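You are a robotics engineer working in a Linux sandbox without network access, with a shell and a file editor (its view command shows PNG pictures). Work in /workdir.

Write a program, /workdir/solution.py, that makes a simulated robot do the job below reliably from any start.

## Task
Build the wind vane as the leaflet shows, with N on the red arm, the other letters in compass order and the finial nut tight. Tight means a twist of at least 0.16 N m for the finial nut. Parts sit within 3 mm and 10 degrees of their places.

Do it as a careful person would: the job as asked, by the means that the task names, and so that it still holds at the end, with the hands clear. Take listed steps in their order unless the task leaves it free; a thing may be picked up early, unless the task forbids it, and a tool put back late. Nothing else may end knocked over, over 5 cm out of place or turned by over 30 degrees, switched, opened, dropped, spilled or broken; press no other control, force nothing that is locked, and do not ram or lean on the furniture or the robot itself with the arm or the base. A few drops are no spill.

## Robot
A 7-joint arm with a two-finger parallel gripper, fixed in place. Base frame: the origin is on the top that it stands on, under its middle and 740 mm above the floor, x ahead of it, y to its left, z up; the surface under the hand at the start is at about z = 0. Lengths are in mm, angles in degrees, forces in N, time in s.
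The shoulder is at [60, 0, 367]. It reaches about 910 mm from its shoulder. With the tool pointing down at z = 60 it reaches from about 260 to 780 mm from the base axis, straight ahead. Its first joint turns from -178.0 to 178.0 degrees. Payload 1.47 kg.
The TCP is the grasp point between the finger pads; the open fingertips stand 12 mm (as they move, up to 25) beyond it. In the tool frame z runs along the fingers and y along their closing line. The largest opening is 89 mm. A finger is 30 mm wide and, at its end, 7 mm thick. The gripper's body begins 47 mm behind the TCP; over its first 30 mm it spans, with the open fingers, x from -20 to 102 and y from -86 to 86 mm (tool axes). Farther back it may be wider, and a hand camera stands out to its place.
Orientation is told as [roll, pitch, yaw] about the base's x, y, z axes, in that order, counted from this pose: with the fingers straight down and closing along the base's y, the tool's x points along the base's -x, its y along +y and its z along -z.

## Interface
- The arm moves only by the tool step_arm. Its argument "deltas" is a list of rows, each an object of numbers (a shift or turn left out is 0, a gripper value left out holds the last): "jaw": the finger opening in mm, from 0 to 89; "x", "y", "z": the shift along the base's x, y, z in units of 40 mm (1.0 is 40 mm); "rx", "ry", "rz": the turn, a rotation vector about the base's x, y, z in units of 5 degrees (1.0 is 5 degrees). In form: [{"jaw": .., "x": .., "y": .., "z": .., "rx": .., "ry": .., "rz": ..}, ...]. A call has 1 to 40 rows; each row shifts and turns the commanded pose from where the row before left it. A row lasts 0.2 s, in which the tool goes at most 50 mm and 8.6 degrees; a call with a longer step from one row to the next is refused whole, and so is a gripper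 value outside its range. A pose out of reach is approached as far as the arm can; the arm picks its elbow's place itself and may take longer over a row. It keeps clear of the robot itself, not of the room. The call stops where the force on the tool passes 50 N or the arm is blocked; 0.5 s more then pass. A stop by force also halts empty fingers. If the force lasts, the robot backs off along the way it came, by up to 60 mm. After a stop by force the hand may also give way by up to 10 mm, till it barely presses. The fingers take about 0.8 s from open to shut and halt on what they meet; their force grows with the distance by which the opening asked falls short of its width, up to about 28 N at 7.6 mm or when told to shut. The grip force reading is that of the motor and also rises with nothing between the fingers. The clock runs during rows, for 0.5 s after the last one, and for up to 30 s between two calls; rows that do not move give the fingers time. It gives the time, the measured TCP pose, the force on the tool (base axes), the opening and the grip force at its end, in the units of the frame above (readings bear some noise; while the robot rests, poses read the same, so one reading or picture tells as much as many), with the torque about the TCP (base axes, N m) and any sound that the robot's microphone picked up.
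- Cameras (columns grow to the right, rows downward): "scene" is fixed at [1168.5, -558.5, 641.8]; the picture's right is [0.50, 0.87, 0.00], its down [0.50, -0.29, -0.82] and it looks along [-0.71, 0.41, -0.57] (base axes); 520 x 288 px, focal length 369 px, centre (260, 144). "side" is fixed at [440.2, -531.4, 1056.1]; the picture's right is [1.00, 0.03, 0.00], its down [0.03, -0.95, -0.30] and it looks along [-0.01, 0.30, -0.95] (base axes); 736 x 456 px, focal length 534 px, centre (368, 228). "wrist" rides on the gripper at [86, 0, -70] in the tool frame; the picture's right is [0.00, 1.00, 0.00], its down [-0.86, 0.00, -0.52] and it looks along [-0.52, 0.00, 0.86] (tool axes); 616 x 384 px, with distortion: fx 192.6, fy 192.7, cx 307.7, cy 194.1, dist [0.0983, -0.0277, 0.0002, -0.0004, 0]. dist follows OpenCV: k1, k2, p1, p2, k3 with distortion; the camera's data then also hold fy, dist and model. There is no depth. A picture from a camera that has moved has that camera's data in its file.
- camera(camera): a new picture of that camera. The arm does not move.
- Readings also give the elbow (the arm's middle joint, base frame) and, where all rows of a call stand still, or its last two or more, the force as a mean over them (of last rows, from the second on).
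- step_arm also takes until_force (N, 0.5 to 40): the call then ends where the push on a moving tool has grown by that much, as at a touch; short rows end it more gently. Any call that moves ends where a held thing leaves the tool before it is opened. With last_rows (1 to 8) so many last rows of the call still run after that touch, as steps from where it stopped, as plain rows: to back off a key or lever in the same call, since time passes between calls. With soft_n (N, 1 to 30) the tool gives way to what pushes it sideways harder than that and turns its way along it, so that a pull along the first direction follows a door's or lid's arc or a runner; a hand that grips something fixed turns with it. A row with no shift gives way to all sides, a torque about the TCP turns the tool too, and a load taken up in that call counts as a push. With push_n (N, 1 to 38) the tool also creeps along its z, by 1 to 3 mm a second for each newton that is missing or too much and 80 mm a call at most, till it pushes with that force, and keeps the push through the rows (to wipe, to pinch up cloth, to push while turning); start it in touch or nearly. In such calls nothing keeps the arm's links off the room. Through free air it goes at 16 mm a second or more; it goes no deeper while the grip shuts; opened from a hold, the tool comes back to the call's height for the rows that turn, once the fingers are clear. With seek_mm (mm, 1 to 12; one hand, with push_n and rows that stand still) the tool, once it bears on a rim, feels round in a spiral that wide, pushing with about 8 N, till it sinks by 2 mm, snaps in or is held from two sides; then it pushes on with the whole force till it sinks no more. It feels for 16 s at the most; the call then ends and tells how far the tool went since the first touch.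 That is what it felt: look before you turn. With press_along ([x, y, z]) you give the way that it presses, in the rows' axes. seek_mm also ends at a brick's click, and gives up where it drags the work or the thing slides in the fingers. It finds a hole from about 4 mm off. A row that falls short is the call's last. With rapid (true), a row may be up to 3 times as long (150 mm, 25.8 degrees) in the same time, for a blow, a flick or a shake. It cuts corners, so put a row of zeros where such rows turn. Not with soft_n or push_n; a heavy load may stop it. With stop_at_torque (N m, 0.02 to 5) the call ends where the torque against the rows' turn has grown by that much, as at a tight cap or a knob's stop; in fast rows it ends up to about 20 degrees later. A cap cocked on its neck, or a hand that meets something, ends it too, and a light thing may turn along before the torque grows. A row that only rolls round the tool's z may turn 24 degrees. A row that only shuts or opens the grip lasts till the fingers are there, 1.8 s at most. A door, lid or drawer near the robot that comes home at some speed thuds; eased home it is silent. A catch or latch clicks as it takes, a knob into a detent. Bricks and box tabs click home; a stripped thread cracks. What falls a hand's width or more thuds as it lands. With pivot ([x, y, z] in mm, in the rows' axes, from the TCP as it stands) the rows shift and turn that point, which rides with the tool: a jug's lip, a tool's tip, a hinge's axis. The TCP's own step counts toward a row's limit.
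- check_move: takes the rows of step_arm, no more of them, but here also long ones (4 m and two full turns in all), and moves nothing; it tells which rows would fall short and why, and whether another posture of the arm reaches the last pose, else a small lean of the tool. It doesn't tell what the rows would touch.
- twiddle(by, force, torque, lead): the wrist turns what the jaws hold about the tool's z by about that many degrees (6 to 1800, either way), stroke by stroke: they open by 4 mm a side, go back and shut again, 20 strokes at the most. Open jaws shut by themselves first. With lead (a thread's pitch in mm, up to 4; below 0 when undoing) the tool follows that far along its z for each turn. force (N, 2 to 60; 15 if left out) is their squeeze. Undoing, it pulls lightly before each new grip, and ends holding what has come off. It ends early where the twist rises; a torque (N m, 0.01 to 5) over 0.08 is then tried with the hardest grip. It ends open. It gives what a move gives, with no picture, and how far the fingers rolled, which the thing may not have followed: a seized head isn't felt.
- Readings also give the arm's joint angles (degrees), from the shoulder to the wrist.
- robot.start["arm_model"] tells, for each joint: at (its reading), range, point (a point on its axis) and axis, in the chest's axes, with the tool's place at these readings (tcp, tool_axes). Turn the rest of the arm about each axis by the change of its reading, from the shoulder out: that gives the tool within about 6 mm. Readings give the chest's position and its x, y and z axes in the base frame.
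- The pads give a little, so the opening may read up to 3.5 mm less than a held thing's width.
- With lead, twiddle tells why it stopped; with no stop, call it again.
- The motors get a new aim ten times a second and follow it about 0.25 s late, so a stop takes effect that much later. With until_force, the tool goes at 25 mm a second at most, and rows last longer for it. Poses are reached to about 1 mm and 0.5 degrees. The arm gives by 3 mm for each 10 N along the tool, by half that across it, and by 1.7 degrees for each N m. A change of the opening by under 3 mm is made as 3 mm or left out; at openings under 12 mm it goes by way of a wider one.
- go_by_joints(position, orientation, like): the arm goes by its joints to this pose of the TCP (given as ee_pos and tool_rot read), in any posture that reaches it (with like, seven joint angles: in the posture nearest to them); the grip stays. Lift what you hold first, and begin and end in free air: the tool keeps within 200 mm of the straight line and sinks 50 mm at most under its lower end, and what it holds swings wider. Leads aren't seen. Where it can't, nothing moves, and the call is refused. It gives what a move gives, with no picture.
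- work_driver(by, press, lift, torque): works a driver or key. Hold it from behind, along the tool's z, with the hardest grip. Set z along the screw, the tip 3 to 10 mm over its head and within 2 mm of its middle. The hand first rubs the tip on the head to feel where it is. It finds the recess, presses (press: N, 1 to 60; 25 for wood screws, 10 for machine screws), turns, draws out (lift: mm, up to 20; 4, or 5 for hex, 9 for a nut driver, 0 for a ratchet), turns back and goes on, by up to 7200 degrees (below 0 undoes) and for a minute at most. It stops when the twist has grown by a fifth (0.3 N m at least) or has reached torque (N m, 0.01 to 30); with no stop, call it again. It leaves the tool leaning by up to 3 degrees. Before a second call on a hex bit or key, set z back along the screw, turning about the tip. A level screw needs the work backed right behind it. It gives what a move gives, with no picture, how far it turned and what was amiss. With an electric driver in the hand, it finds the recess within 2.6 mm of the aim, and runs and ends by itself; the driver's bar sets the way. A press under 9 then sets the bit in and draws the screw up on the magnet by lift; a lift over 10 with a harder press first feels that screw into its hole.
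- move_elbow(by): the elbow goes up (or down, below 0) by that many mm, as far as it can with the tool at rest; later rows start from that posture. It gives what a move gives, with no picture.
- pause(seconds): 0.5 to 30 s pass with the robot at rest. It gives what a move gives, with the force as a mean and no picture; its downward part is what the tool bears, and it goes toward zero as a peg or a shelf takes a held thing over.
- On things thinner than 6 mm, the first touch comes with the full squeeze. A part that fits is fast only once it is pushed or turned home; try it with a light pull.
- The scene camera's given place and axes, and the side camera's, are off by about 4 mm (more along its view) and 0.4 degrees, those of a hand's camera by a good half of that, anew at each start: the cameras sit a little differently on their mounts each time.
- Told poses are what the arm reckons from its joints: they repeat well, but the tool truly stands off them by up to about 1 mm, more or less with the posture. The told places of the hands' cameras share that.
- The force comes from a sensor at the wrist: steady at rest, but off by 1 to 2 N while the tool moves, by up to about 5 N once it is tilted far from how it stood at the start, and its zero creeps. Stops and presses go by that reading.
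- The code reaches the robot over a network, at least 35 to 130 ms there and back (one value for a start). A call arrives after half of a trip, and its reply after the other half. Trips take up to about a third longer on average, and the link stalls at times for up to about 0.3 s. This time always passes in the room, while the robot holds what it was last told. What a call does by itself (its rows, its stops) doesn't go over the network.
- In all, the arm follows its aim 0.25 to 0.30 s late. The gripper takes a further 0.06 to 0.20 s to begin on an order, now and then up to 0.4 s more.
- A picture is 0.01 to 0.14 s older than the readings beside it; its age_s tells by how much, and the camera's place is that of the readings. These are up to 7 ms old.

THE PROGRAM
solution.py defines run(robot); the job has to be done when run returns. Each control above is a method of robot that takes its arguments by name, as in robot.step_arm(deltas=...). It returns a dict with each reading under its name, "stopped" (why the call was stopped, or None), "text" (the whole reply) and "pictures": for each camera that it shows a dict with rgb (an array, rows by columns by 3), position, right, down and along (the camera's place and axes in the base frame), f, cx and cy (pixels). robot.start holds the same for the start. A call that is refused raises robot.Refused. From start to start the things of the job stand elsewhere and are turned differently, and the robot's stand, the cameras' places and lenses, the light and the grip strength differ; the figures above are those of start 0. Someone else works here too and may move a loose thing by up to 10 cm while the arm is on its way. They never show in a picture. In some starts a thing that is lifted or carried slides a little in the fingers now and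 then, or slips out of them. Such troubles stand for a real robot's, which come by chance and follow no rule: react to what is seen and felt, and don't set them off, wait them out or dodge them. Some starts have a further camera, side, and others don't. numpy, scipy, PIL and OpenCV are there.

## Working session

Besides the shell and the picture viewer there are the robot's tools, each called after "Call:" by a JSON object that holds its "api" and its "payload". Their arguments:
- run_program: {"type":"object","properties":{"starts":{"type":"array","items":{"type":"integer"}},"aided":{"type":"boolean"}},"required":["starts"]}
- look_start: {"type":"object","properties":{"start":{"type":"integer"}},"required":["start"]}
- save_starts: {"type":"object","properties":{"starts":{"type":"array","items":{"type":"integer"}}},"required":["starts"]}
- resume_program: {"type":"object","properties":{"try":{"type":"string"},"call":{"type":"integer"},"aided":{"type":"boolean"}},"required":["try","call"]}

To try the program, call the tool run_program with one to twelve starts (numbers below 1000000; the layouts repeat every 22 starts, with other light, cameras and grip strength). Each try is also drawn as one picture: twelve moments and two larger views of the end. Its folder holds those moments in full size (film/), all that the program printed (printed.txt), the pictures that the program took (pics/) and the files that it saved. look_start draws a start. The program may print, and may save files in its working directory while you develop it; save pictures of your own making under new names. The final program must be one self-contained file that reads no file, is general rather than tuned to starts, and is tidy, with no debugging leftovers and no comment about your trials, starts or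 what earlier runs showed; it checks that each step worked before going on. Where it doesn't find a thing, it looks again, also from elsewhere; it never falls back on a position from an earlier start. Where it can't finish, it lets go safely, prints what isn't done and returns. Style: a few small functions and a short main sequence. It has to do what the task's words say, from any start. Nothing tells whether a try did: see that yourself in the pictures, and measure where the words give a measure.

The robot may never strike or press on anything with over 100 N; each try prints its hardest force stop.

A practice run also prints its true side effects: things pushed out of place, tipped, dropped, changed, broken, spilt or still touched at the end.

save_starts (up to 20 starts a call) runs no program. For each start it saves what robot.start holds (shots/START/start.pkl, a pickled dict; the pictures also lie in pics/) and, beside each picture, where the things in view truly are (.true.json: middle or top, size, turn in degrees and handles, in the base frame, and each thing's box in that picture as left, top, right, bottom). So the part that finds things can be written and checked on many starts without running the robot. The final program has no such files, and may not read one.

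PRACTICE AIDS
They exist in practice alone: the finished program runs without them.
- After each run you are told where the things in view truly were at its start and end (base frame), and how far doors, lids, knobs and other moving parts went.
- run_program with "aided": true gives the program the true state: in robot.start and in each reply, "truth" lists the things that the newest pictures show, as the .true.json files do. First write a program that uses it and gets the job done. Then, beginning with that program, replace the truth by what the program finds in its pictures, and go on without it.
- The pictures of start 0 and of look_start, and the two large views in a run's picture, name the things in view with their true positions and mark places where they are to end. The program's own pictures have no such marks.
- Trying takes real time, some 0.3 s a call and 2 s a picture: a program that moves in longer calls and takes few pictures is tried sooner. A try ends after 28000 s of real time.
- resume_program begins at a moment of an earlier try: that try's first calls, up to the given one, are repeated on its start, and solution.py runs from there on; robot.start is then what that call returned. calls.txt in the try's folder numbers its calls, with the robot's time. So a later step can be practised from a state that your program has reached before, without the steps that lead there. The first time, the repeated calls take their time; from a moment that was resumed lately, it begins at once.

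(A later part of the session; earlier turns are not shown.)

```bash
cd /workdir && cat src/40_arm.py src/45_viewpoints.py src/50_fit.py
```

```text
# ---------------------------------------------------------------- driving the arm

class Arm:
    """The arm with its newest readings."""

    def __init__(self, robot):
        self.robot = robot
        self.note(robot.start)

    def note(self, reply):
        """Takes the readings of a reply and tells why its call was stopped, if it was."""
        turn = Rotation.from_euler('xyz', reply['tool_rot'], degrees=True).as_matrix()
        self.tool = pose(reply['ee_pos'], turn @ DOWN)
        self.joints = np.array(reply['joint angles'])
        self.opening, self.force = reply['gripper_width'], np.array(reply['wrist_force'])
        self.reply = reply
        return reply['stopped']

    def rows(self, goal, step):
        count = min(len(between(self.tool, goal, step, 6)), 40)
        change = np.r_[(goal - self.tool)[:3, 3] / 40, turn_between(self.tool, goal) / 5] / count
        return [dict(zip(('x', 'y', 'z', 'rx', 'ry', 'rz'), change.tolist()))] * count

    def move(self, goal, step=20, **options):
        """Goes straight to a pose."""
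        return self.note(self.robot.step_arm(deltas=self.rows(goal, step), **options))

    def nudge(self, *shifts):
        """Shifts the aim a little, step by step, and rests, so that the force reads true."""
        rows = [dict(zip('xyz', np.divide(shift, 40).tolist())) for shift in shifts]
        return self.note(self.robot.step_arm(deltas=rows + [{}, {}]))

    def circle(self, radius):
        angles = np.linspace(0, 2 * np.pi, 11)
        ring = radius * np.column_stack([np.cos(angles), np.sin(angles), 0 * angles])
        return self.nudge(*np.diff([0 * Z, *ring, 0 * Z], axis=0))

    def jaws(self, opening):
        return self.note(self.robot.step_arm(deltas=[{'jaw': float(min(opening, 89))}]))

    def holds(self, hold):
        return abs(self.opening - hold.width) < min(4, hold.width / 2)

    def hop(self, q):
        """Goes by the joints to a posture nearby."""
        goal = frames(q)[6]
        angles = Rotation.from_matrix(goal[:3, :3] @ DOWN).as_euler('xyz', degrees=True)
        return self.note(self.robot.go_by_joints(position=goal[:3, 3].tolist(), orientation=angles.tolist(),
                                                 like=q.tolist()))

    def travel(self, space, shape, *path):
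        """Goes round everything to the start of a path, in a posture that can follow it."""
        for stride in (45, 30, 20, 12):
            nodes = route(space, shape, self.joints, *space.ways(*path))
            with suppress(self.robot.Refused):
                for a, b in zip(nodes, nodes[1:]):
                    for q in joint_steps(a, b, stride):
                        if stop := self.hop(q):
                            raise Trouble(stop)
                return
        raise Trouble('the robot refuses every way')


def viewpoints(space, arm, mount, target, way, distance):
    """Tool poses from which the hand camera sees a target from about that way and distance, the best first."""
    count = 3000
    ways = unit(unit(way) + RANDOM.normal(0, 0.9, (count, 3)) * RANDOM.random((count, 1)))
    farther = 1 + 0.9 * RANDOM.random(count) ** 2
    right = unit(np.cross(ways, RANDOM.normal(size=(count, 3))))
    axes = np.stack([right, np.cross(right, ways), -ways], -1) @ spin(0, RANDOM.uniform(-22, -4, count))
    eyes = target + ways * distance * farther[:, None]
    tools = pose(eyes, axes) @ inverse(mount)
    cost = np.degrees(np.arccos(ways @ unit(way))) + 70 * (farther - 1) + lean(tools) ** 2 / 150
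    cost += 0.06 * gap(tools, arm.tool)[1]
    rows = np.flatnonzero(in_reach(tools) & (ways[:, 2] > 0.3))
    rows = rows[np.argsort(cost[rows])[:600]]
    rows = rows[space.room(tools[rows], hand_balls(round(arm.opening))) > 15]
    sight = np.linspace(eyes[rows], target + 50 * ways[rows], 16)
    rows = rows[space.tree.query(sight, distance_upper_bound=8)[0].min(0) > 7]
    found = []
    for i in rows:
        q, awkward = space.ways(tools[i])
        if len(q):
            found.append((cost[i] + 0.08 * (norm(q - arm.joints, axis=1) + awkward).min(), i))
        if len(found) == 6:
            break
    return [tools[i] for _, i in sorted(found)]


# ---------------------------------------------------------------- fitting models to pictures

Match = namedtuple('Match', 'points pull miss weight support')


def hand_pieces(opening):
    side, end = opening / 2, tip(opening)
    finger = [box((-17, 17), (side, side + 8), (end - 45, end + 1)), box((-13, 13), (side + 2, side + 15), (end - 45, end - 9)),
              np.vstack([box((-20, 20), (side + 2, side + 20), [end - 26]), box((-20, 20), (8, 0.7 * side + 62), [-60])])]
    return [*finger, *[piece * (1, -1, 1) for piece in finger], box((-40, 40), (-60, 60), (-160, -45))]


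@cache
def faces(part, opening=0):
    """The planes of each piece of a model."""
    return [np.unique(ConvexHull(piece).equations.round(4), axis=0)
            for piece in (hand_pieces(opening) if part == 'hand' else PIECES[part])]


@cache
def edges(part):
    """Short stretches of a model's edges: middle, span and the normals of the faces on both sides."""
    spacing, rows = max(1.5, np.median(np.ptp(np.vstack(PIECES[part]), axis=0)) / 50), []
    for piece in PIECES[part]:
        hull = ConvexHull(piece)
        for i, k in product(range(len(hull.simplices)), range(3)):
            normals = hull.equations[[i, hull.neighbors[i, k]], :3]
            if i < hull.neighbors[i, k] and normals[0] @ normals[1] < 0.9999:
                a, b = piece[np.delete(hull.simplices[i], k)]
                count = int(norm(b - a) / spacing) + 1
                rows += [(a + (t + 0.5) / count * (b - a), (b - a) / count, *normals) for t in range(count)]
    rows = np.array(rows)
    for planes, (out, back) in product(faces(part), ((2, 3), (3, 2))):
        beside = rows[:, 0] + 0.5 * rows[:, out] - 0.15 * rows[:, back]
        rows = rows[(beside @ planes[:, :3].T + planes[:, 3]).max(1) > 0]
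    return rows


def covered(points, eye, T, pieces):
    """Which points a thing at pose T hides from the eye."""
    hidden, ends = np.zeros(len(points), bool), apply(inverse(T), np.vstack([points, eye]))
    for planes in pieces:
        heights = ends @ planes[:, :3].T + planes[:, 3] + 0.3
        near, far = heights[:-1], heights[-1]
        t = near / (near - far + 1e-9)
        enter = np.where(near > 0, np.where(far > 0, 2, t), 0).max(1)
        hidden |= enter < np.where((near <= 0) & (far > 0), t, 1).min(1)
    return hidden


def camera_pose(picture):
    return pose(picture['position'], np.column_stack([picture[axis] for axis in ('right', 'down', 'along')]))


class View:
    """A picture of the hand camera, freed of its distortion."""
    ZOOM = 1.5

    def __init__(self, picture, tool, opening):
        K = np.array([[picture['f'], 0, picture['cx']], [0, picture['fy'], picture['cy']], [0, 0, 1]])
        self.size = np.multiply(picture['rgb'].shape[1::-1], self.ZOOM).astype(int)
        self.focal, self.centre = self.ZOOM * picture['f'], self.ZOOM * K[:2, 2]
        lens = np.column_stack([self.focal * X, self.focal * Y, (*self.centre, 1)])
        maps = cv2.initUndistortRectifyMap(K, np.array(picture['dist']), None, lens, self.size, cv2.CV_32FC1)
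        self.rgb = cv2.remap(picture['rgb'], *maps, cv2.INTER_CUBIC, borderMode=cv2.BORDER_REPLICATE)
        self.valid = cv2.erode(cv2.remap(np.ones(picture['rgb'].shape[:2], np.uint8), *maps, cv2.INTER_NEAREST),
                               np.ones((7, 7)), borderValue=0)
        self.tool, self.opening, self.masks = tool, opening, {}
        self.camera = camera_pose(picture)

    @cached_property
    def slopes(self):
        return [cv2.Scharr(self.rgb, cv2.CV_16S, *way) for way in ((1, 0), (0, 1))]

    @cached_property
    def tints(self):
        """Hue, strength, lightness and redness of the pixels; the teal of the bench sets the white balance."""
        logs = np.log(np.float32(self.rgb) + 8)
        some = logs[::4, ::4][self.valid[::4, ::4] > 0]
        teal = (some[:, 1:] - some[:, :1]).min(1) > 0.1
        red, green, blue = cv2.split(logs - np.median(some[teal] if teal.any() else some, 0))
        redness = red - green - 0.42
        strength, hue = cv2.cartToPolar(redness, green - blue - 0.05, angleInDegrees=True)
        return np.dstack([(hue + 90) % 360 - 90, strength, green, redness])

    @cached_property
    def bench(self):
        """The pixels within the outline of the bench top."""
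        teal = cv2.morphologyEx(self.coloured(['teal']) * self.valid, cv2.MORPH_OPEN, np.ones((5, 5)))
        blobs = [blob for blob in cv2.findContours(teal, cv2.RETR_EXTERNAL, cv2.CHAIN_APPROX_SIMPLE)[0]
                 if cv2.contourArea(blob) > 2000]
        return cv2.fillConvexPoly(teal, cv2.convexHull(np.vstack(blobs)), 1) > 0 if blobs else teal > 0

    def coloured(self, colours):
        for colour in set(colours) - set(self.masks):
            self.masks[colour] = cv2.inRange(self.tints, *zip(*TINTS[colour])) > 0
        return np.any([self.masks[colour] for colour in colours], 0)

    def project(self, points):
        local = apply(inverse(self.camera), points)
        return self.focal * local[..., :2] / np.maximum(local[..., 2:], 1) + self.centre

    def sees(self, points, things):
        """Which points are in the picture and not hidden."""
        seen, eye = sample(self.valid, self.project(points)[None])[0] > 0, self.camera[:3, 3]
        seen[seen] = ~covered(points[seen], eye, self.tool, faces('hand', round(self.opening)))
        for name, T in things.items():
            middle, radius = bounds(name)
            rays, line = points[seen] - eye, apply(T, middle[None])[0] - eye
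            near = np.flatnonzero(seen)[norm(np.cross(unit(rays), line), axis=1) < radius]
            if len(near):
                seen[near] = ~covered(points[near], eye, T, faces(kind(name)))
        return seen

    def outline(self, name, T, things):
        """The stretches of a thing's edges that show in the picture."""
        rows = edges(kind(name))
        facing = np.einsum('nk,njk->nj', unit(apply(inverse(T), self.camera[None, :3, 3]) - rows[:, 0]), rows[:, 2:])
        rim = (facing[:, 0] > 0) != (facing[:, 1] > 0)
        crease = (facing.min(1) > 0.1) & ((rows[:, 2] * rows[:, 3]).sum(1) < 0.8)
        rows = rows[rim | crease]
        return rows[self.sees(apply(T, rows[:, 0]), {**things, name: T})]

    def match(self, rows, T, reach):
        """Looks across each stretch, within reach (pixels), for the edge in the picture."""
        points = apply(T, rows[:, 0])
        at = self.project(points)
        span = self.project(apply(T, rows[:, 0] + rows[:, 1])) - at
        along, steps = unit(span), np.arange(-int(2 * reach) - 2, int(2 * reach) + 3)
        across = along[:, ::-1] * (1, -1)
        slope = np.stack([sample(image, at[:, None] + steps[:, None] * across[:, None]) for image in self.slopes], -1) / 32
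        height, slant = [norm(np.einsum('nsck,nk->nsc', slope, way), axis=2) for way in (across, along)]
        before, peak, after = height[:, :-2], height[:, 1:-1], height[:, 2:]
        miss = steps[1:-1] + 0.5 * (after - before) / np.maximum(2 * peak - before - after, 1e-6)
        clear = np.maximum(peak - slant[:, 1:-1], 0) * (peak >= np.maximum(before, after))
        worth = clear / (clear + 6) * np.exp(-0.5 * np.minimum(miss / reach, 9) ** 2)
        best = np.arange(len(rows)), worth.argmax(1)
        local = apply(inverse(self.camera), points)
        pull = np.column_stack([across, -(across * local[:, :2]).sum(1) / local[:, 2]]) * self.focal / local[:, 2:]
        return Match(points, pull @ self.camera[:3, :3].T, miss[best].clip(-50, 50), worth[best], norm(span, axis=1))


def sample(image, at):
    return cv2.remap(image, np.float32(at), None, cv2.INTER_LINEAR) if at.size else np.zeros(at.shape[:2] + image.shape[2:])


@cache
def bounds(name):
    """Middle and radius of a ball round a thing."""
    corners = np.vstack(PIECES[kind(name)])
    middle = (corners.min(0) + corners.max(0)) / 2
    return middle, norm(corners - middle, axis=1).max()


def middle_of(name, T):
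    return apply(T, bounds(name)[0][None])[0]


def levers(points, pull, about):
    """How a shift (mm) and a turn (degrees) about a point move the edges across the picture."""
    return np.hstack([pull, np.radians(np.cross(points - about, pull))])


def twisted(T, twist, about):
    return pose(about + twist[:3], turn_matrix(twist[3:])) @ shifted(T, -about)


def fit(views, name, T, things, doubt, reach, axes=np.eye(3)):
    """Fits a thing's edges to the pictures. doubt: how far shift and turn may be off, for each of the axes.

    Returns the pose and the share of its outline that the pictures bear out."""
    start, about, twist = T, middle_of(name, T), np.zeros(6)
    scale = np.kron(np.eye(2), axes) / doubt
    stiffness = scale @ scale.T
    for turn, width in enumerate(np.geomspace(reach, 1.1, 9)):
        if turn % 3 == 0:
            outlines = [view.outline(name, T, things) for view in views]
        found = Match(*map(np.concatenate, zip(*[view.match(rows, T, width) for view, rows in zip(views, outlines)])))
        J, weight = levers(found.points, found.pull, middle_of(name, T)), found.weight * found.support / (4 * width ** 2)
        twist += np.linalg.solve(J.T * weight @ J + stiffness, J.T * weight @ found.miss - stiffness @ twist)
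        T = twisted(start, twist, about)
    return T, found.weight @ found.support / (found.support.sum() + 20)


def calibrate(views, name, T, things):
    """Finds how the camera sits on its mount, from pictures of one upright thing. Returns that and its pose."""
    told, start, about, twist = [view.camera for view in views], T, middle_of(name, T), np.zeros(12)
    stiffness = np.diag(np.power([10, 10, 0.5, 0.1, 0.1, 5, 3, 3, 4, 0.4, 0.4, 0.4], -2.))
    for width in np.geomspace(6, 1.1, 12):
        normal, pull = stiffness.copy(), -stiffness @ twist
        for view in views:
            found, C = view.match(view.outline(name, T, things), T, width), view.camera
            J = np.hstack([levers(found.points, found.pull, middle_of(name, T)),
                           -levers(found.points, found.pull, C[:3, 3]) @ np.kron(np.eye(2), C[:3, :3])])
            weight = found.weight * found.support / (4 * width ** 2)
            normal, pull = normal + J.T * weight @ J, pull + J.T * weight @ found.miss
        twist += np.linalg.solve(normal, pull)
        T, error = twisted(start, twist[:6], about), pose(twist[6:9], turn_matrix(twist[9:]))
        for view, camera in zip(views, told):
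            view.camera = camera @ error
    return error, T
```

```bash
cd /workdir && cat src/55_search.py src/60_scene.py
```

```text
# ---------------------------------------------------------------- finding things by colour and shape

Guess = namedtuple('Guess', 'score name pose')

# Limits of hue (degrees), strength, lightness and redness (logs of ratios).
ANY = (-999, 999)
TINTS = {
    'teal': ((135, 225), (0.25, 9), (-1.2, 9), ANY),
    'red': ((-15, 32), (0.5, 9), ANY, ANY),
    'orange': ((28, 76), ANY, (-9, 0.3), (0.48, 9)),
    'copper': ((28, 86), (0.25, 9), (-9, 0.3), (0.12, 9)),
    'gold': ((70, 105), (0.5, 9), ANY, (-9, 0.48)),
    'wood': ((42, 95), (0.2, 1.5), (-1.2, 9), (-9, 0.48)),
    'white': (ANY, (0, 0.25), (-0.55, 9), ANY),
    'paper': (ANY, (0, 0.25), (0.1, 9), ANY),
    'grey': (ANY, (0, 0.2), (-1.3, 0.4), ANY),
    'black': (ANY, (0, 0.5), (-9, -0.5), (-0.42, 9)),
    'seal': ((-25, 42), (0.13, 1.3), (-1.1, 0.6), ANY)}
COLOURS = {
    **dict.fromkeys('ESW', ['white']), **dict.fromkeys(('board', 'rest'), ['wood']),
    'N': ['red'], 'bearing': ['seal'], 'hub': ['grey'], 'scoop': ['orange'], 'cover': ['black'],
    'vane': ['copper'], 'nut': ['gold'], 'cross': ['black', 'grey', 'red'], 'leaflet': ['paper']}
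# Turns that leave a thing's silhouette much the same.
TWINS = {**dict.fromkeys(('N', 'E', 'S', 'board', 'rest'), yawed([180])), 'hub': yawed(range(15, 120, 15)),
         'scoop': pose(7 * Z, turn_matrix(np.outer(range(45, 360, 45), unit(np.array([52, 0, 12]))))) @ pose(-7 * Z)}
UPRIGHT, TUMBLED = (5, 5, 0.2, 0.1, 0.1, 10), (5, 5, 5, 10, 10, 10)


def grown(mask):
    return cv2.dilate(np.uint8(mask), np.ones((5, 5))) > 0


def silhouette(view, pieces, T):
    mask = np.zeros_like(view.valid)
    for piece in pieces:
        points = apply(T, np.linspace(piece[:, None], piece, 12).reshape(-1, 3) if len(piece) == 8 else piece)
        points = points[(points - view.camera[:3, 3]) @ view.camera[:3, 2] > 10]
        if len(points):
            cv2.fillConvexPoly(mask, cv2.convexHull(view.project(points).clip(-9999, 9999).astype(np.int32)), 1)
    return grown(mask)


def evidence(view, colours, things):
    """Per pixel: how much it speaks for a further thing of these colours, and whether it tells anything."""
    sought = grown(view.coloured(colours)) & ~view.coloured(['teal'])
    telling = (view.valid > 0) & ~silhouette(view, hand_pieces(view.opening), view.tool)
    if colours != ['paper']:
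        telling &= view.bench | ~sought
    for name, T in things.items():
        if name in ('leaflet', 'stand'):
            telling &= ~silhouette(view, PIECES[name], T)
        elif kind(name) != 'walls':
            telling &= ~(silhouette(view, PIECES[kind(name)], T) & grown(view.coloured(COLOURS[kind(name)])) & sought)
    return cv2.GaussianBlur(np.float32(np.dstack([np.where(sought, 1, -1) * telling, telling])), (0, 0), 1.2)


def votes(views, maps, points):
    """The mean vote for each row of points; near views count most, and blind ones a little."""
    vote = weight = 0
    for view, image in zip(views, maps):
        nearness = 1 / ((points[:, :1] - view.camera[:3, 3]) ** 2).sum((1, 2))
        ayes, telling = sample(image, view.project(points)).mean(1).T
        vote, weight = vote + nearness * ayes, weight + nearness * (telling + 0.8 / len(views))
    return vote / weight * (1 + 0.8 / len(views))


@cache
def marks(part):
    """Points spread over a thing that show its colour."""
    points = lathe((8.2, 10), (8.2, 0), sides=50) if part == 'bearing' else surface(part)
    chosen, far = [], np.full(len(points), np.inf)
    for _ in range(70):
        chosen.append(points[far.argmax()])
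        far = np.minimum(far, norm(points - chosen[-1], axis=1))
    return np.array(chosen)


def likeness(views, maps, part, poses):
    """How well the silhouette of a thing lies on its colour, from -1 to 1."""
    points = apply(poses, marks(part))
    return votes(views, maps, points) - 0.03 * np.maximum(-1 - points[..., 2].min(1), 0)


@cache
def rests(part):
    """Poses in which a part can lie on the bench."""
    planes, middle = ConvexHull(np.vstack(PIECES[part])).equations, surface(part).mean(0)
    feet = middle - planes[:, :3] * (planes @ (*middle, 1))[:, None]
    stable = planes[(feet @ planes[:, :3].T + planes[:, 3]).max(1) < 0.3]
    lying = pose(-stable[:, 3:] * Z, np.array([Rotation.align_vectors([-Z], [down])[0].as_matrix() for down in stable[:, :3]]))
    leaning = pose(9 * Z, spin(0, RANDOM.uniform(0, 360, len(lying)))) @ pose(-7 * Z)
    return np.vstack([lying, leaning]) if part == 'scoop' else lying


def climb(views, maps, part, spots, yaws, tumbled):
    """Tries many poses at some spots and improves the best of them at random."""
    count, (middle, radius) = 6000 if tumbled else 1500, bounds(part)
    poses = yawed(RANDOM.choice(yaws, count)) @ (RANDOM.choice(rests(part), count) if tumbled else pose())
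    shifts = RANDOM.choice(spots, count) - apply(poses, RANDOM.choice(marks(part), (count, 1)))[:, 0]
    shifts[:, 2] = RANDOM.choice([0, 0, 12], count) * (part in SITES)
    poses = shifted(poses, shifts)
    scores = likeness(views, maps, part, poses)
    spread = np.multiply((1, 1, 0.5 * tumbled, tumbled, 0.7 * tumbled, 2), np.repeat((2 + radius / 12, 7), 3))
    for keep, scale in zip(np.geomspace(count / 50, 8, 11).astype(int), np.geomspace(1.3, 0.1, 11)):
        poses, twists = poses[np.argsort(-scores)[:keep]], RANDOM.normal(0, scale, (keep, 20, 6)) * spread
        twists[:, 0], about = 0, apply(poses, middle[None])
        turns = turn_matrix(twists[..., 3:].reshape(-1, 3)).reshape(keep, 20, 3, 3)
        tried = pose(about + twists[..., :3], turns) @ shifted(poses[:, None], -about)
        scores = likeness(views, maps, part, tried.reshape(-1, 4, 4)).reshape(keep, 20)
        poses, scores = tried[np.arange(keep), scores.argmax(1)], scores.max(1)
    kept = []
    for T in poses[np.argsort(-scores)]:
        if all(np.greater(gap(T, other), (8, 25)).any() for other in kept):
            kept.append(T)
    return kept[:3]


def judged(views, maps, name, T, things, tumbled):
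    """Fits a rough pose to the edges and scores it; lying poses start a little behind."""
    if name == 'bearing' and T[2, 2] < 0:
        T = T @ pose(10 * Z, DOWN)
    T, share = fit(views, name, T, things, TUMBLED if tumbled else UPRIGHT, 4 + bounds(name)[1] / 30)
    return Guess(share + 0.4 * likeness(views, maps, kind(name), T[None])[0] - 0.06 * tumbled, name, T)


def guess(views, maps, names, things, spots, yaws):
    """Guesses at what lies at some spots: upright at first, then in any pose."""
    guesses = []
    for tumbled in [True] if kind(names[0]) == 'scoop' else [False, True] if kind(names[0]) in SITES else [False]:
        if max([found.score for found in guesses], default=0) < 0.75:
            for name in names:
                poses = climb(views, maps, kind(name), spots, yaws, tumbled)
                poses += [poses[0] @ turn for turn in TWINS.get(kind(name), ())]
                guesses += [judged(views, maps, name, T, things, tumbled) for T in poses]
    return guesses


def search(views, names, things, area, tries, yaws=range(360)):
    """Guesses, the best first, at the likeliest places of an area, for things of one colour."""
    maps = [evidence(view, COLOURS[kind(names[0])], things) for view in views]
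    radius, heights = bounds(names[0])[1], (60, 130, 200) if names == ['leaflet'] else (8, 20)
    hot = np.max([[votes(views, maps, row[:, None] + height * Z) for row in area] for height in heights], 0).clip(0, 1) ** 2
    guesses = []
    for _ in range(tries):
        heat = cv2.GaussianBlur(hot, (0, 0), radius / 4 / norm(area[0, 1] - area[0, 0]))
        seed = area.reshape(-1, 3)[heat.argmax()]
        spots = area[(hot > 0.1) & (norm(area - seed, axis=2) < radius)]
        if not len(spots):
            break
        blur = [norm(view.camera[:3, 3] - seed) / (sample(image, view.project(seed[None, None]))[0, 0, 1] + 0.3 * view.sees(seed[None], {})[0] + 0.01)
                for view, image in zip(views, maps)]
        guesses += guess(*[[items[i] for i in np.argsort(blur)[:4]] for items in (views, maps)], names, things, spots, yaws)
        hot[norm(area - seed, axis=2) < 0.7 * radius] = 0
    return sorted(guesses, key=lambda found: -found.score)


def patch(T, xs, ys, spacing=4):
    """A grid of points on the bench."""
    x, y = np.meshgrid(np.arange(*xs, spacing), np.arange(*ys, spacing))
    return apply(T, np.dstack([x, y, 0 * x])) * (1, 1, 0)


LOOKALIKES = [[['board'], ['rest']], [['N'], ['vane'], ['nut'], ['scoop 1', 'scoop 2', 'scoop 3']],
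              [['E', 'S', 'W'], ['hub'], ['cover']], [['bearing']]]


def discover(views, wanted, things, area, spare=1, least=0.45):
    """Searches an area for some things, those of strong colours first; returns the poses of those found."""
    found = {}
    for group in LOOKALIKES:
        guesses, known = [], {**things, **found}
        group = [[name for name in names if name in wanted] for names in group]
        for names in filter(None, group):
            guesses += search(views, sorted(set(map(kind, names))), known, area, sum(map(len, group)) + spare)
        for score, part, T in sorted(guesses, key=lambda guess: -guess.score):
            names = [name for name in wanted if kind(name) == part and name not in found]
            if names and score > least and not any(overlap(part, T, *other) for other in found.items()):
                found[names[0]] = T
    return found


def overlap(name, T, other, U):
    """Whether two things would take up the same room."""
    inside = [(apply(inverse(U) @ T, surface(name)) @ planes[:, :3].T + planes[:, 3]).max(1) < 1 for planes in faces(kind(other))]
    return np.any(inside, 0).mean() > (0.25 if kind(other) not in SITES else 0.08)


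# ---------------------------------------------------------------- keeping track of the bench

ABOVE_ALL, ABOVE_PARTS, ABOVE_BENCH = 285, 110, 40
SHIFTED, NEARLY = (3, 3, 0.7, 0.1, 0.1, 2), (1.5, 1.5, 0.7, 1, 1, 3)
BORNE_OUT = 0.42


class Scene:
    """Where the things are, as the hand camera has seen them."""

    def __init__(self, arm):
        self.arm, self.things, self.seated, self.last_seen = arm, {'stand': pose()}, [], {}
        self.mount, self.error = inverse(arm.tool) @ camera_pose(arm.reply['pictures']['wrist']), pose()

    def put(self, name, T):
        """Notes where a thing is; what is seated on it goes along."""
        for other in self.seated:
            if carrier(other) == name:
                self.put(other, T @ inverse(self.things[name]) @ self.things[other])
        self.things[name] = T

    def lose(self, name, near):
        self.things.pop(name, None)
        self.last_seen[name] = near * (1, 1, 0)
        if name in self.seated:
            self.seated.remove(name)

    def loose(self):
        return [name for name in STEPS if name not in self.seated]

    def missing(self):
        return [name for name in ('board', 'rest', *STEPS) if name not in self.things]

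    def picture(self):
        view = View(self.arm.robot.camera(camera='wrist')['pictures']['wrist'], self.arm.tool, self.arm.opening)
        view.camera = view.camera @ self.error
        return view

    def look(self, targets, ways, distance, floor):
        """Pictures of some targets, each from its way, as far as the arm can get there."""
        space, views = Space(self.things, floor), []
        for target, way in zip(*np.broadcast_arrays(targets, ways)):
            for tool in viewpoints(space, self.arm, self.mount, target, way, distance)[:3]:
                with suppress(Trouble):
                    self.arm.travel(space, hand_balls(round(self.arm.opening)), tool)
                    views.append(self.picture())
                    break
        if not views:
            raise Trouble('the camera cannot get there')
        return views

    def look_round(self, target, distance, sides=(-100, 0, 100), floor=ABOVE_BENCH):
        return self.look(target, spin(2, heading(-target) + np.array(sides)) @ (0.8 * X + Z), distance, floor)

    def look_over_bench(self):
        spots = [(x, y, 0) for y in (130, -120) for x in np.sign(y) * np.array([330, 110, -110, -330])]
        ways = [Z - 0.25 * np.sign(y) * Y for _, y, _ in spots]
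        cross = self.things['cross']
        return self.look(apply(cross, np.array(spots)), ways @ cross[:3, :3].T, 250, ABOVE_PARTS)

    def refit(self, views, name, doubt, reach=4):
        """Fits a thing to new pictures, and tells whether they bear it out."""
        T, share = fit(views, name, self.things[name], without(self.things, name), doubt, reach)
        if share > BORNE_OUT:
            self.put(name, T)
        return share > BORNE_OUT

    def find_cross(self):
        """Looks down from high up, ever wider, till the cross is seen. Its red arm gives its y axis."""
        views = []
        for sides in ((-50, 0, 50), (25, -25), (-95, 95)):
            ways = spin(2, sides) @ X
            views += self.look(SHOULDER * X + 380 * ways, Z - 0.15 * ways, 400, ABOVE_ALL)
            found = search(views, ['cross'], {'stand': pose()}, patch(pose(), (0, 800), (-600, 600), 6), 2)
            if found and found[0].score > 0.5:
                turned = found[0].pose @ yawed([0, 90, 180, 270])
                arms = apply(turned, box((-9, 0, 9), range(50, 120, 5), [ARM_TOP]))
                self.put('cross', turned[votes(views, [evidence(view, ['red'], {}) for view in views], arms).argmax()])
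                return views
        raise Trouble('the cross is not to be seen')

    def survey(self):
        """Finds the cross, the leaflet and the parts, and learns how the camera sits on the hand."""
        self.arm.move(shifted(self.arm.tool, max(ABOVE_ALL + 60 - self.arm.tool[2, 3], 0) * Z))
        self.arm.jaws(0)
        self.things.update({f'walls {turn}': yawed(turn) @ pose(450 * X) for turn in (-45, 0, 45)})
        views = self.find_cross()
        cross = self.things['cross']
        self.things = {'stand': pose(), 'cross': cross, 'walls': cross}
        views += self.look(apply(cross, box((-120, 120), [300], [80])), cross[:3, :3] @ (Z - 0.6 * Y), 380, ABOVE_ALL)
        for found in search(views, ['leaflet'], self.things, patch(cross, (-400, 400), (150, 480), 8), 1,
                            heading(cross[:3, 0]) + np.arange(-45, 45))[:1]:
            self.put('leaflet', found.pose)
        views += self.look_over_bench()
        views += self.look_round(cross[:3, 3] + 40 * Z, 220, (-135, -45, 45, 135), ABOVE_PARTS)
        self.error, self.things['cross'] = calibrate(views, 'cross', cross, self.things)
        self.things.update(discover(views, self.missing(), self.things, patch(cross, *BENCH)))

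    def forget_moved(self, views):
        """Drops the things in whose place the pictures show the bare bench."""
        for name in [name for name in STEPS if name in self.things]:
            points, bare = apply(self.things[name], marks(kind(name))), []
            for view in views:
                mask = view.coloured(['teal', 'wood']) & ~grown(view.coloured(COLOURS[kind(name)]))
                seen = points[view.sees(points, self.things)]
                bare += list(sample(np.float32(mask), view.project(seen)[None])[0])
            if len(bare) > 25 and np.mean(bare) > 0.6:
                self.lose(name, points.mean(0))

    def find_again(self, name):
        """Searches for a part round the place where it was last, and then all over the bench."""
        if name in self.last_seen:
            near = self.last_seen.pop(name)
            views = self.look_round(near, 260, floor=ABOVE_PARTS)
            self.forget_moved(views)
            wanted = [other for other in self.missing() if other in STEPS]
            self.things.update(discover(views, wanted, self.things, patch(pose(near), (-220, 220), (-220, 220))))
        if name not in self.things:
            views = self.look_over_bench()
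            self.forget_moved(views)
            self.things.update(discover(views, self.missing(), self.things, patch(self.things['cross'], *BENCH), 3))
        if name not in self.things:
            raise Trouble('it is not to be seen')

    def inspect(self, name):
        """Looks closely at a loose part, to learn just how it lies and whether its neighbours have moved."""
        if name not in self.things:
            self.find_again(name)
        T, (middle, radius) = self.things[name], bounds(name)
        middle, others = middle_of(name, T), without(self.things, name)
        views = self.look_round(middle, 150 + radius / 3)
        kin = {kind(other) for other in self.loose() if COLOURS[kind(other)] == COLOURS[kind(name)]}
        maps = [evidence(view, COLOURS[kind(name)], others) for view in views]
        guesses = search(views, sorted(kin), others, patch(pose(middle), *[(-radius - 10, radius + 10)] * 2, 3), 1)
        guesses += [judged(views, maps, kind(name), T, others, T[2, 2] < 0.99)]
        score, part, T = max(guesses, key=lambda found: found.score)
        self.lose(name, middle)
        if score < 0.55:
            raise Trouble('it is not where it was')
        if part != kind(name):
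            self.things.update({name: self.things[part]} if part in self.things else {}, **{part: T})
            raise Trouble(f'that was {part}')
        self.put(name, T)
        self.forget_moved(views)
        for other in set(self.last_seen) & set(self.missing()):
            with suppress(Trouble):
                self.find_again(other)

    def confirm(self, name, seat):
        """Looks whether a part has come to sit on its seat."""
        self.things[name] = seat
        self.seated.append(name)
        views = self.look_round(middle_of(name, seat), 170, (-55, 55))
        self.refit(views, 'cross', SHIFTED, 6)
        if 'hub' in self.seated:
            self.refit(views, 'hub', (0.5, 0.5, 0.5, 0.3, 0.3, 8), 5)
        if not self.refit(views, name, (2, 2, 3, 3, 3, 5), 5) or not sits(self.things, name):
            self.lose(name, seat[:3, 3])
            raise Trouble('it does not sit on its seat')
```

```bash
cd /workdir && cat src/70_steps.py src/90_run.py dev/wrap.py dev/truthpose.py dev/offline.py dev/replay.py /tmp/g.py dev/lib.py dev/see.sh
```

```text
# ---------------------------------------------------------------- handling the parts

def pick(scene, name, hold):
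    """Takes a part off the bench."""
    arm = scene.arm
    arm.jaws(hold.opening)
    arm.travel(Space(scene.things), hand_balls(hold.opening), *pick_path(scene.things[name] @ hold.aim))
    if not scene.refit([scene.picture()], name, NEARLY):
        raise Trouble('it is not where it was')
    above, tool, lifted = pick_path(scene.things[name] @ hold.aim)
    if arm.move(backed(tool, 25), 10, until_force=6) or arm.move(tool, 5, until_force=6):
        arm.move(above)
        raise Trouble('the hand met something')
    arm.jaws(0)
    if not arm.holds(hold):
        arm.jaws(hold.opening)
        arm.move(above)
        raise Trouble('the jaws missed it')
    del scene.things[name]
    arm.move(lifted, 10)


def carry(scene, name, plan, drop):
    """Brings the held part above its place. Returns a picture from there and its pose in the tool's frame."""
    arm, held = scene.arm, inverse(plan.hold.tool)
    if not arm.holds(plan.hold):
        raise Trouble('it slipped out')
    arm.travel(Space(scene.things), np.vstack([hand_balls(plan.hold.width), load_balls(name, held)]),
               *place_path(plan.place @ plan.hold.tool, drop))


def seen_in_hand(scene, view, name, hold):
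    """The pose of the held part in the tool's frame; it may have slid or swung between the pads."""
    tool, fits = scene.arm.tool, []
    for sag, swing in ((0, 0), (4, 0), (0, 12), (0, -12), (8, 0), (0, 25), (0, -25)):
        if max([share for _, share in fits], default=0) < 0.6:
            start = shifted(tool, -sag * Z) @ pose(18 * Z, spin(1, swing)) @ pose(-18 * Z) @ inverse(hold.tool)
            fits.append(fit([view], name, start, scene.things, (2, 0.5, 2, 1, 3, 1), 6, tool[:3, :3]))
    T, share = max(fits, key=lambda found: found[1])
    return inverse(tool) @ T if share > BORNE_OUT else inverse(hold.tool)


def lower(arm, goal, rims, slack=2.5):
    """Feels the tool down to a goal, slowly at the rims (heights above it). Where the part catches, it circles."""
    arm.nudge()
    zero, radius = arm.force, 0.4
    for _ in range(80):
        miss, force = (goal - arm.tool)[:3, 3], arm.force - zero
        left, caught = -miss[2], force[2] > 2.5
        if left < (slack if caught else 0.3):
            return True
        if arm.opening < 2 or radius > 3.3:
            break
        if caught:
            radius += 0.5
            arm.circle(radius)
            if left - (arm.tool - goal)[2, 3] > 0.5:
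                radius = 0.4
        else:
            step = np.clip(min(left - rim - 2 for rim in (*rims, 0) if left > rim - 2.5), 1, 8)
            aside = 0.7 * miss[:2] if left > max(rims) + 0.5 else 0.15 * force[:2]
            arm.nudge(*[np.r_[aside, -step] / 2] * 2)
    return False


def press(arm, goal, most, zero, steer=0.5):
    """Pushes the tool down to a goal with at most that force, giving way sideways."""
    step = 0.8
    for _ in range(80):
        miss, force = (goal - arm.tool)[:3, 3], arm.force - zero
        if miss[2] > -0.2 or force[2] > most:
            break
        arm.nudge(*[np.r_[0.15 * force[:2] + steer * miss[:2], -step] / 2] * 2)
        left = (arm.tool - goal)[2, 3]
        step = np.clip(min(1.5 * (-miss[2] - left), left - 3), 0.9, 4)


def release(scene, name, hold, T):
    scene.arm.jaws(hold.opening)
    scene.things[name] = T
    scene.arm.move(backed(scene.arm.tool, HOVER), 10, until_force=8)


def set_down(scene, name, plan):
    """Lays the held part on the bench."""
    carry(scene, name, plan, 2 * CLEAR)
    held = seen_in_hand(scene, scene.picture(), name, plan.hold)
    tool = plan.place @ plan.hold.tool
    sag = apply(plan.place, surface(name))[:, 2].min() - apply(tool @ held, surface(name))[:, 2].min()
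    lower(scene.arm, shifted(tool, sag * Z), [0], CLEAR)
    release(scene, name, plan.hold, scene.arm.tool @ held)


def line_up(scene, name, plan, above):
    """Looks at the held part and its seat in one picture. Returns the place and the part's pose in the hand."""
    on_carrier = inverse(scene.things[carrier(name)]) @ plan.place
    view = scene.picture()
    held = seen_in_hand(scene, view, name, plan.hold)
    scene.things[name] = scene.arm.tool @ held
    scene.refit([view], 'cross', SHIFTED)
    if carrier(name) == 'hub':
        scene.refit([view], 'hub', (0.7, 0.7, 0.5, 0.3, 0.3, 5))
    del scene.things[name]
    place = scene.things[carrier(name)] @ on_carrier
    if Space(scene.things).room(place @ inverse(held), hand_balls(plan.hold.width)) < -1:
        raise Trouble('it has slid too far in the hand')
    scene.arm.move(shifted(place @ inverse(held), (above + 4) * Z), 4)
    return place, held


def slide_on(scene, name, plan):
    """Slides the held part onto its tab, its peg or the mast, and lets go."""
    arm, above = scene.arm, entry(name)
    carry(scene, name, plan, above + CLEAR)
    for _ in range(2):
        place, held = line_up(scene, name, plan, above)
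        if lower(arm, place @ inverse(held), [above, above - THREAD] if name in HEIGHTS else [above]):
            release(scene, name, plan.hold, place)
            return scene.confirm(name, place)
        arm.move(shifted(arm.tool, (above + CLEAR - (arm.tool @ held - place)[2, 3]) * Z), 4)
        plan = plan._replace(place=place)
    raise Trouble('it does not go on')


def fork(mast, yaw, tilt, height):
    """The tool's pose with its fingers on both sides of the mast and their lowest corners at a height."""
    R = spin(2, yaw) @ DOWN @ spin(1, tilt)
    return pose((*mast[:2], height + 3.5) - R @ (-12.5 * np.sign(R[2, 0]) * (tilt != 0), 0, tip(FORK) - 3.5), R)


def fork_path(scene):
    """Tool poses for pushing the bearing down: flat as far as the mast's tip allows, and tilted for the rest."""
    space, mast, foot = Space(without(scene.things, 'bearing')), scene.things['cross'][:3, 3], MAST_FOOT + 10
    paths = [[fork(mast, yaw, *stage) for stage in ((0, MAST_TOP + 22), (0, foot + 20), (0, foot + 25),
                                                    (tilt, foot + 25), (tilt, foot - 2))]
             for yaw in range(0, 360, 20) for tilt in (40, -40)]
    paths = [path for path in paths if space.room(np.array(path), hand_balls(FORK)).min() > 1]
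    costs = [min(space.ways(*path)[1], default=np.inf) + 0.1 * gap(path[0], scene.arm.tool)[1] + pose_cost(path[-1])
             for path in paths]
    if min(costs, default=np.inf) == np.inf:
        raise Trouble('no room to press it down')
    return paths[np.argmin(costs)]


def press_bearing(scene):
    """Pushes the bearing down the mast with the fingertips."""
    arm, path = scene.arm, fork_path(scene)
    arm.jaws(FORK)
    arm.travel(Space(scene.things), hand_balls(FORK), *path)
    for start, goal in (path[:2], path[3:]):
        arm.move(start, 10)
        arm.nudge()
        press(arm, goal, 41, arm.force)
        left = (arm.tool - goal)[2, 3]
        arm.nudge(*[3 * Z] * 5)
        if left > 5:
            break
    arm.jaws(30)
    arm.move(backed(arm.tool, HOVER), 10, until_force=8)


def fit_bearing(scene, name, plan):
    """Starts the tight bearing on the mast, and then presses it home."""
    arm = scene.arm
    carry(scene, name, plan, 3 + CLEAR)
    place, held = line_up(scene, name, plan, 3)
    arm.nudge()
    zero, goal = arm.force, shifted(place @ inverse(held), -2 * Z)
    for radius in (1, 1.7, 2.4):
        press(arm, goal, 3.5, zero, 0.5 * (radius == 1))
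        arm.circle(radius)
    press(arm, goal, 14, zero, 0)
    release(scene, name, plan.hold, place)
    press_bearing(scene)
    scene.confirm(name, seats(scene.things, name)[0])


def screw_on_nut(scene, name, plan):
    """Sets the nut on the thread and turns it tight."""
    arm = scene.arm
    carry(scene, name, plan, 3 + CLEAR)
    place, held = line_up(scene, name, plan, 3)
    lower(arm, place @ inverse(held), [3], 1)
    for _ in range(5):
        stop = arm.note(arm.robot.twiddle(by=1080, force=15, torque=NUT_TORQUE, lead=2))
        if stop and 'torque asked for' in stop:
            break
    else:
        raise Trouble('it does not get tight')
    release(scene, name, plan.hold, seats(scene.things, name)[0])
    scene.confirm(name, scene.things[name])


# ---------------------------------------------------------------- the job

def handle(scene, name, plan, finish):
    """Picks a part and has finish bring it to its place. Where that fails, the part is put back or searched for."""
    arm, lying = scene.arm, scene.things[name]
    pick(scene, name, plan.hold)
    try:
        finish(scene, name, plan)
    except Trouble:
        if name not in scene.things and arm.holds(plan.hold):
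            set_down(scene, name, Plan(plan.hold, lying @ plan.hold.aim @ inverse(plan.hold.tool)))
        elif name not in scene.things:
            scene.lose(name, arm.tool[:3, 3])
        raise


def advance(scene, name):
    """Seats a part, or else makes that easier: by clearing its seat, laying it anew or moving a neighbour."""
    scene.inspect(name)
    others = [other for other in scene.loose() if other != name and other in scene.things]
    blockers = [other for other in others if distance(scene.things[other], other, seats(scene.things, name)[0], name) < 6]
    if not blockers and (plan := direct_plan(scene.things, name)):
        return handle(scene, name, plan, {'bearing': fit_bearing, 'nut': screw_on_nut}.get(name, slide_on))
    others.sort(key=lambda other: distance(scene.things[other], other, scene.things[name], name))
    moves = [(other, False) for other in blockers] or [(name, True), *[(other, False) for other in (name, *others[:1])]]
    for mover, onward in moves:
        if mover != name:
            scene.inspect(mover)
        if plan := staging_plan(scene.things, mover, onward):
            return handle(scene, mover, plan, set_down)
    raise Trouble('the hand cannot get at it')


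def run(robot):
    scene, tries = Scene(Arm(robot)), Counter()
    scene.survey()
    while scene.loose():
        name = scene.loose()[0]
        tries[name] += 1
        if tries[name] > 8:
            break
        try:
            advance(scene, name)
        except Trouble as trouble:
            print(f'{name}: {trouble}')
    print('Not done: ' + ', '.join(scene.loose()) if scene.loose() else 'The wind vane is built.')


# ======================== dev logging ========================
import pickle, time, functools, traceback, sys
LOG = open('log.txt', 'w')
np.set_printoptions(precision=1, suppress=True, linewidth=220)
DEV = dict(depth=0, truth={}, arm=None, scene=None, pics=0, states=[])
def log(*a): print('%5.0f %s' % (DEV['arm'].reply['clock'] if DEV['arm'] else 0, ' ' * DEV['depth']), *a, file=LOG, flush=True)
def brief(a):
    if isinstance(a, (str, int, float, bool)) or a is None: return str(a)
    if isinstance(a, Plan): return 'Plan(%s lean %.0f at %s up %s)' % (brief(a.hold), lean(a.place @ a.hold.tool), a.place[:3, 3], a.place[2, :3])
    if isinstance(a, Hold): return 'Hold(w%.0f c%.0f skew%.0f)' % (a.width, a.cost, gap(a.aim, a.tool)[1])
    if isinstance(a, np.bool_): return str(a)
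    if isinstance(a, list) and a and isinstance(a[0], View): return 'views%s' % [v.n for v in a]
    if isinstance(a, list) and a and isinstance(a[0], Guess): return ' '.join('%s %.2f %s' % (g.name, g.score, against(g.name, g.pose)) for g in a[:3])
    return ''
def against(name, T):
    th = true_poses(DEV['truth'].values())
    ks = [k for k in th if kind(k) == kind(name)]
    if not ks: return '?'
    k = min(ks, key=lambda k: norm(middle_of(k, th[k]) - middle_of(k, T)))
    d = middle_of(k, T) - middle_of(k, th[k]); a = turn_between(th[k], T)
    if kind(k) in ('bearing', 'cover', 'nut'): a = np.degrees(np.arccos(T[2, 2].clip(-1, 1)))
    elif kind(k) == 'hub': a = np.array([np.degrees(np.arccos(T[2, 2].clip(-1, 1))), (heading(T[:3, 0]) - heading(th[k][:3, 0]) + 60) % 120 - 60])
    return 'err%s%s' % (d, np.round(a))
def traced(owner, name, quiet=False):
    f = getattr(owner, name) if not isinstance(owner, dict) else owner[name]
    @functools.wraps(f)
    def g(*a, **k):
        if not quiet: log(name, *filter(None, map(brief, a)))
        DEV['depth'] += 1; t = time.process_time()
        try: r = f(*a, **k)
        except Trouble as e:
            DEV['depth'] -= 1; log('!!', name, e); raise
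        DEV['depth'] -= 1; t = time.process_time() - t
        if brief(r) not in ('', 'None') or name.endswith('plan') or t > 15 and quiet: log('->', name, brief(r), '%.0fs' % t)
        return r
    if isinstance(owner, dict): owner[name] = g
    else: setattr(owner, name, g)
for _n in 'advance pick carry set_down slide_on fit_bearing screw_on_nut press_bearing direct_plan staging_plan release lower press'.split(): traced(globals(), _n)
for _n in ('search', 'route'): traced(globals(), _n, True)
for _n in 'survey find_again inspect confirm lose'.split(): traced(Scene, _n)
traced(Scene, 'look', True); traced(Arm, 'travel', True)
_note, _init, _fit, _discover, _advance, _run, _nudge, _line_up, _jaws, _seen = Arm.note, Scene.__init__, fit, discover, advance, run, Arm.nudge, line_up, Arm.jaws, seen_in_hand
def note(self, reply):
    r = _note(self, reply); DEV['arm'] = self
    if r: log('STOP', r[:150], self.tool[:3, 3], self.force)
    return r
Arm.note = note
def nudge(self, *shifts):
    r = _nudge(self, *shifts); log('.', 'circle %.1f' % norm(shifts[0]) if len(shifts) > 8 else np.sum(shifts, 0), self.tool[:3, 3], 'F', self.force, self.opening); return r
Arm.nudge = nudge
def jaws(self, o):
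    r = _jaws(self, o)
    if o == 0: log('shut', self.opening, 'F', self.force, 'lean %.0f' % lean(self.tool))
    return r
Arm.jaws = jaws
def take_truth(reply):
    new = reply.get('truth') or []
    for t in new:
        key = t['name']
        if key == 'wind scoop':
            old = [k for k, u in DEV['truth'].items() if u['name'] == key]
            near = [k for k in old if norm(np.subtract(DEV['truth'][k]['centre'], t['centre'])) < 12]
            key = near[0] if near else 'scoop%d' % len(old)
        DEV['truth'][key] = t
def picture(self):
    reply = self.arm.robot.camera(camera='wrist'); take_truth(reply)
    view = View(reply['pictures']['wrist'], self.arm.tool, self.arm.opening)
    view.camera = view.camera @ self.error
    DEV['pics'] += 1; view.n = DEV['pics']
    DEV['states'].append(dict(n=view.n, clock=self.arm.reply['clock'], position=reply['pictures']['wrist']['position'], tool=self.arm.tool, joints=self.arm.joints, opening=self.arm.opening, error=self.error,
                              things=dict(self.things), seated=list(self.seated), truth=reply.get('truth')))
    return view
Scene.picture = picture
def fit(views, name, T, things, doubt, reach, *a):
    U, share = _fit(views, name, T, things, doubt, reach, *a)
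    if sys._getframe(1).f_code.co_name != 'judged':
        log('fit', name, [v.n for v in views], 'share %.2f' % share, 'moved', middle_of(name, U) - middle_of(name, T), turn_between(T, U), against(name, U))
    return U, share
def discover(*a, **k):
    found = _discover(*a, **k); log('discovered', *['%s %s |' % (n, against(n, T)) for n, T in found.items()]); return found
def advance(scene, name):
    DEV['scene'] = scene
    DEV['states'].append(dict(n=None, clock=scene.arm.reply['clock'], name=name, joints=scene.arm.joints, error=scene.error, things=dict(scene.things), seated=list(scene.seated), last_seen=dict(scene.last_seen), mount=scene.mount))
    try: return _advance(scene, name)
    finally: pickle.dump(DEV['states'], open('states.pkl', 'wb'))
def run(robot):
    t = time.process_time()
    try: _run(robot)
    except Exception: log(traceback.format_exc()); print(traceback.format_exc()[-400:])
    pickle.dump(DEV['states'], open('states.pkl', 'wb'))
    log('END cpu %.0f' % (time.process_time() - t))
TRUE_NAMES = {'north letter':'N','east letter':'E','south letter':'S','west letter':'W','ball bearing':'bearing','cup hub':'hub','wind scoop':'scoop','hub cover':'cover','fish vane':'vane','finial nut':'nut','compass cross':'cross','leaflet':'leaflet','cup board':'board','vane rest':'rest'}
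def true_poses(things):
    out = {}; k = 0
    for t in things:
        n = TRUE_NAMES.get(t['name'])
        if n is None: continue
        pts = np.vstack(PIECES[n]); mid = (pts.min(0) + pts.max(0)) / 2
        if n == 'leaflet': mid = np.array([0, 0, 133.])
        if n == 'board': mid = np.array([0, 0, 10.])
        R = spin(2, t['yaw'])
        if n == 'scoop':
            k += 1; n = f'scoop {k}'
            if t['tilt'] > 60:
                ext = t['foot_top_z'][1] - t['foot_top_z'][0]
                R = R @ (spin(0, 90) if ext < 23 else spin(1, -(ext - 20) / 77 * 57.3) @ spin(0, -90))
        if n == 'vane': R = R @ spin(1, t['tilt'])
        out[n] = pose(np.array(t['centre']) - R @ mid, R)
    return out
exec(open('/workdir/dev/lib.py').read())
ORDER=['N','E','W','S','bearing','hub','scoop 1','scoop 2','scoop 3','cover','vane','nut']
def world(i):
    t=saved_things(i); th=true_poses(t.values() if isinstance(t,dict) else t)
    th['stand']=pose()
    if 'cross' in th: th['walls']=th['cross'].copy()
    return th
exec(open('/workdir/dev/data.py').read())
import os
class Run:
    def __init__(s,name):
        s.dir=f'/workdir/runs/{name}'; s.states=pickle.load(open(s.dir+'/states.pkl','rb'))
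        s.by={x['n']:x for x in s.states if x['n']}
        s.files=sorted(glob.glob(s.dir+'/pics/*_wrist.json'),key=lambda f:int(os.path.basename(f).split('_')[0]))[1:]
        s.error=s.states[-1]['error']
    def view(s,n):
        st=s.by[n]; f=s.files[n-1]; p=json.load(open(f))
        assert norm(np.subtract(p['position'],st['position']))<.2,(p['position'],st['position'])
        p['rgb']=np.ascontiguousarray(cv2.imread(f[:-4]+'png')[:,:,::-1])
        v=View(p,st['tool'],st['opening']); v.camera=v.camera@s.error; v.n=n; return v
    def truth(s,n): return true_poses(s.by[n]['truth'] or [])
    def full(s,n,names=None,scale=.7):
        v=s.view(n); im=np.uint8(255*(v.rgb/255)**.75); th=s.by[n]['things']
        for k,T in th.items():
            if names and k in names:
                for p in v.project(apply(T,v.outline(k,T,th)[:,0])): cv2.circle(im,tuple((p*16).astype(int).tolist()),10,(255,0,255),-1,cv2.LINE_AA,4)
        return cv2.resize(im,None,fx=scale,fy=scale,interpolation=cv2.INTER_AREA)
    def at(s,clock): return [x for x in s.states if not x['n'] and x['clock']<=clock+1][-1]
exec(open('/workdir/dev/offline.py').read())
for i in range(int(sys.argv[1]),22,2):
    th=world(i); out=[]; t=time.time()
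    if 'cross' not in th: print(i,'no cross'); continue
    for name in ORDER:
        if name not in th: out.append(name+':absent'); continue
        p=direct_plan(th,name)
        if p is None:
            t1=time.time(); p=staging_plan(th,name,True)
            out.append(f'{name}:'+(f'STAGE(w{p.hold.width:.0f} c{p.hold.cost:.0f} lean{lean(th[name]@p.hold.aim):.0f} skew{gap(p.hold.aim,p.hold.tool)[1]:.0f} up{p.place[2,:3].round(1)}' if p else 'NONE(')+f' r{norm(th[name][:2,3]):.0f} {time.time()-t1:.0f}s)')
        elif p.hold.cost>75: out.append(f'{name}:(w{p.hold.width:.0f} c{p.hold.cost:.0f} lean{lean(th[name]@p.hold.aim):.0f}/{lean(p.place@p.hold.aim):.0f})')
        s=seats(th,name); th[name]=s[np.argmin(gap(s,p.place)[0])] if p else s[0]
    print(i,f'{time.time()-t:.0f}s',*out,flush=True)
import sys,glob,pickle,time,json
sys.path.insert(0,'/workdir/dev')
for _f in sorted(glob.glob('/workdir/src/*.py')): exec(compile(open(_f).read(),_f,'exec'))
exec(compile(open('/workdir/dev/truthpose.py').read(),'truthpose','exec'))
from truth import things as saved_things
np.set_printoptions(precision=2,suppress=True,linewidth=200)
def save(p,im): cv2.imwrite(p,np.ascontiguousarray(im[:,:,::-1]))
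#!/bin/bash
# usage: see.sh run [from-time to-time]  : log without nudges
awk -v a=${2:-0} -v b=${3:-99999} '$1>=a && $1<=b' /workdir/runs/$1/log.txt | grep -v '^ *[0-9]* *\. ' | cut -c1-${W:-210}
```

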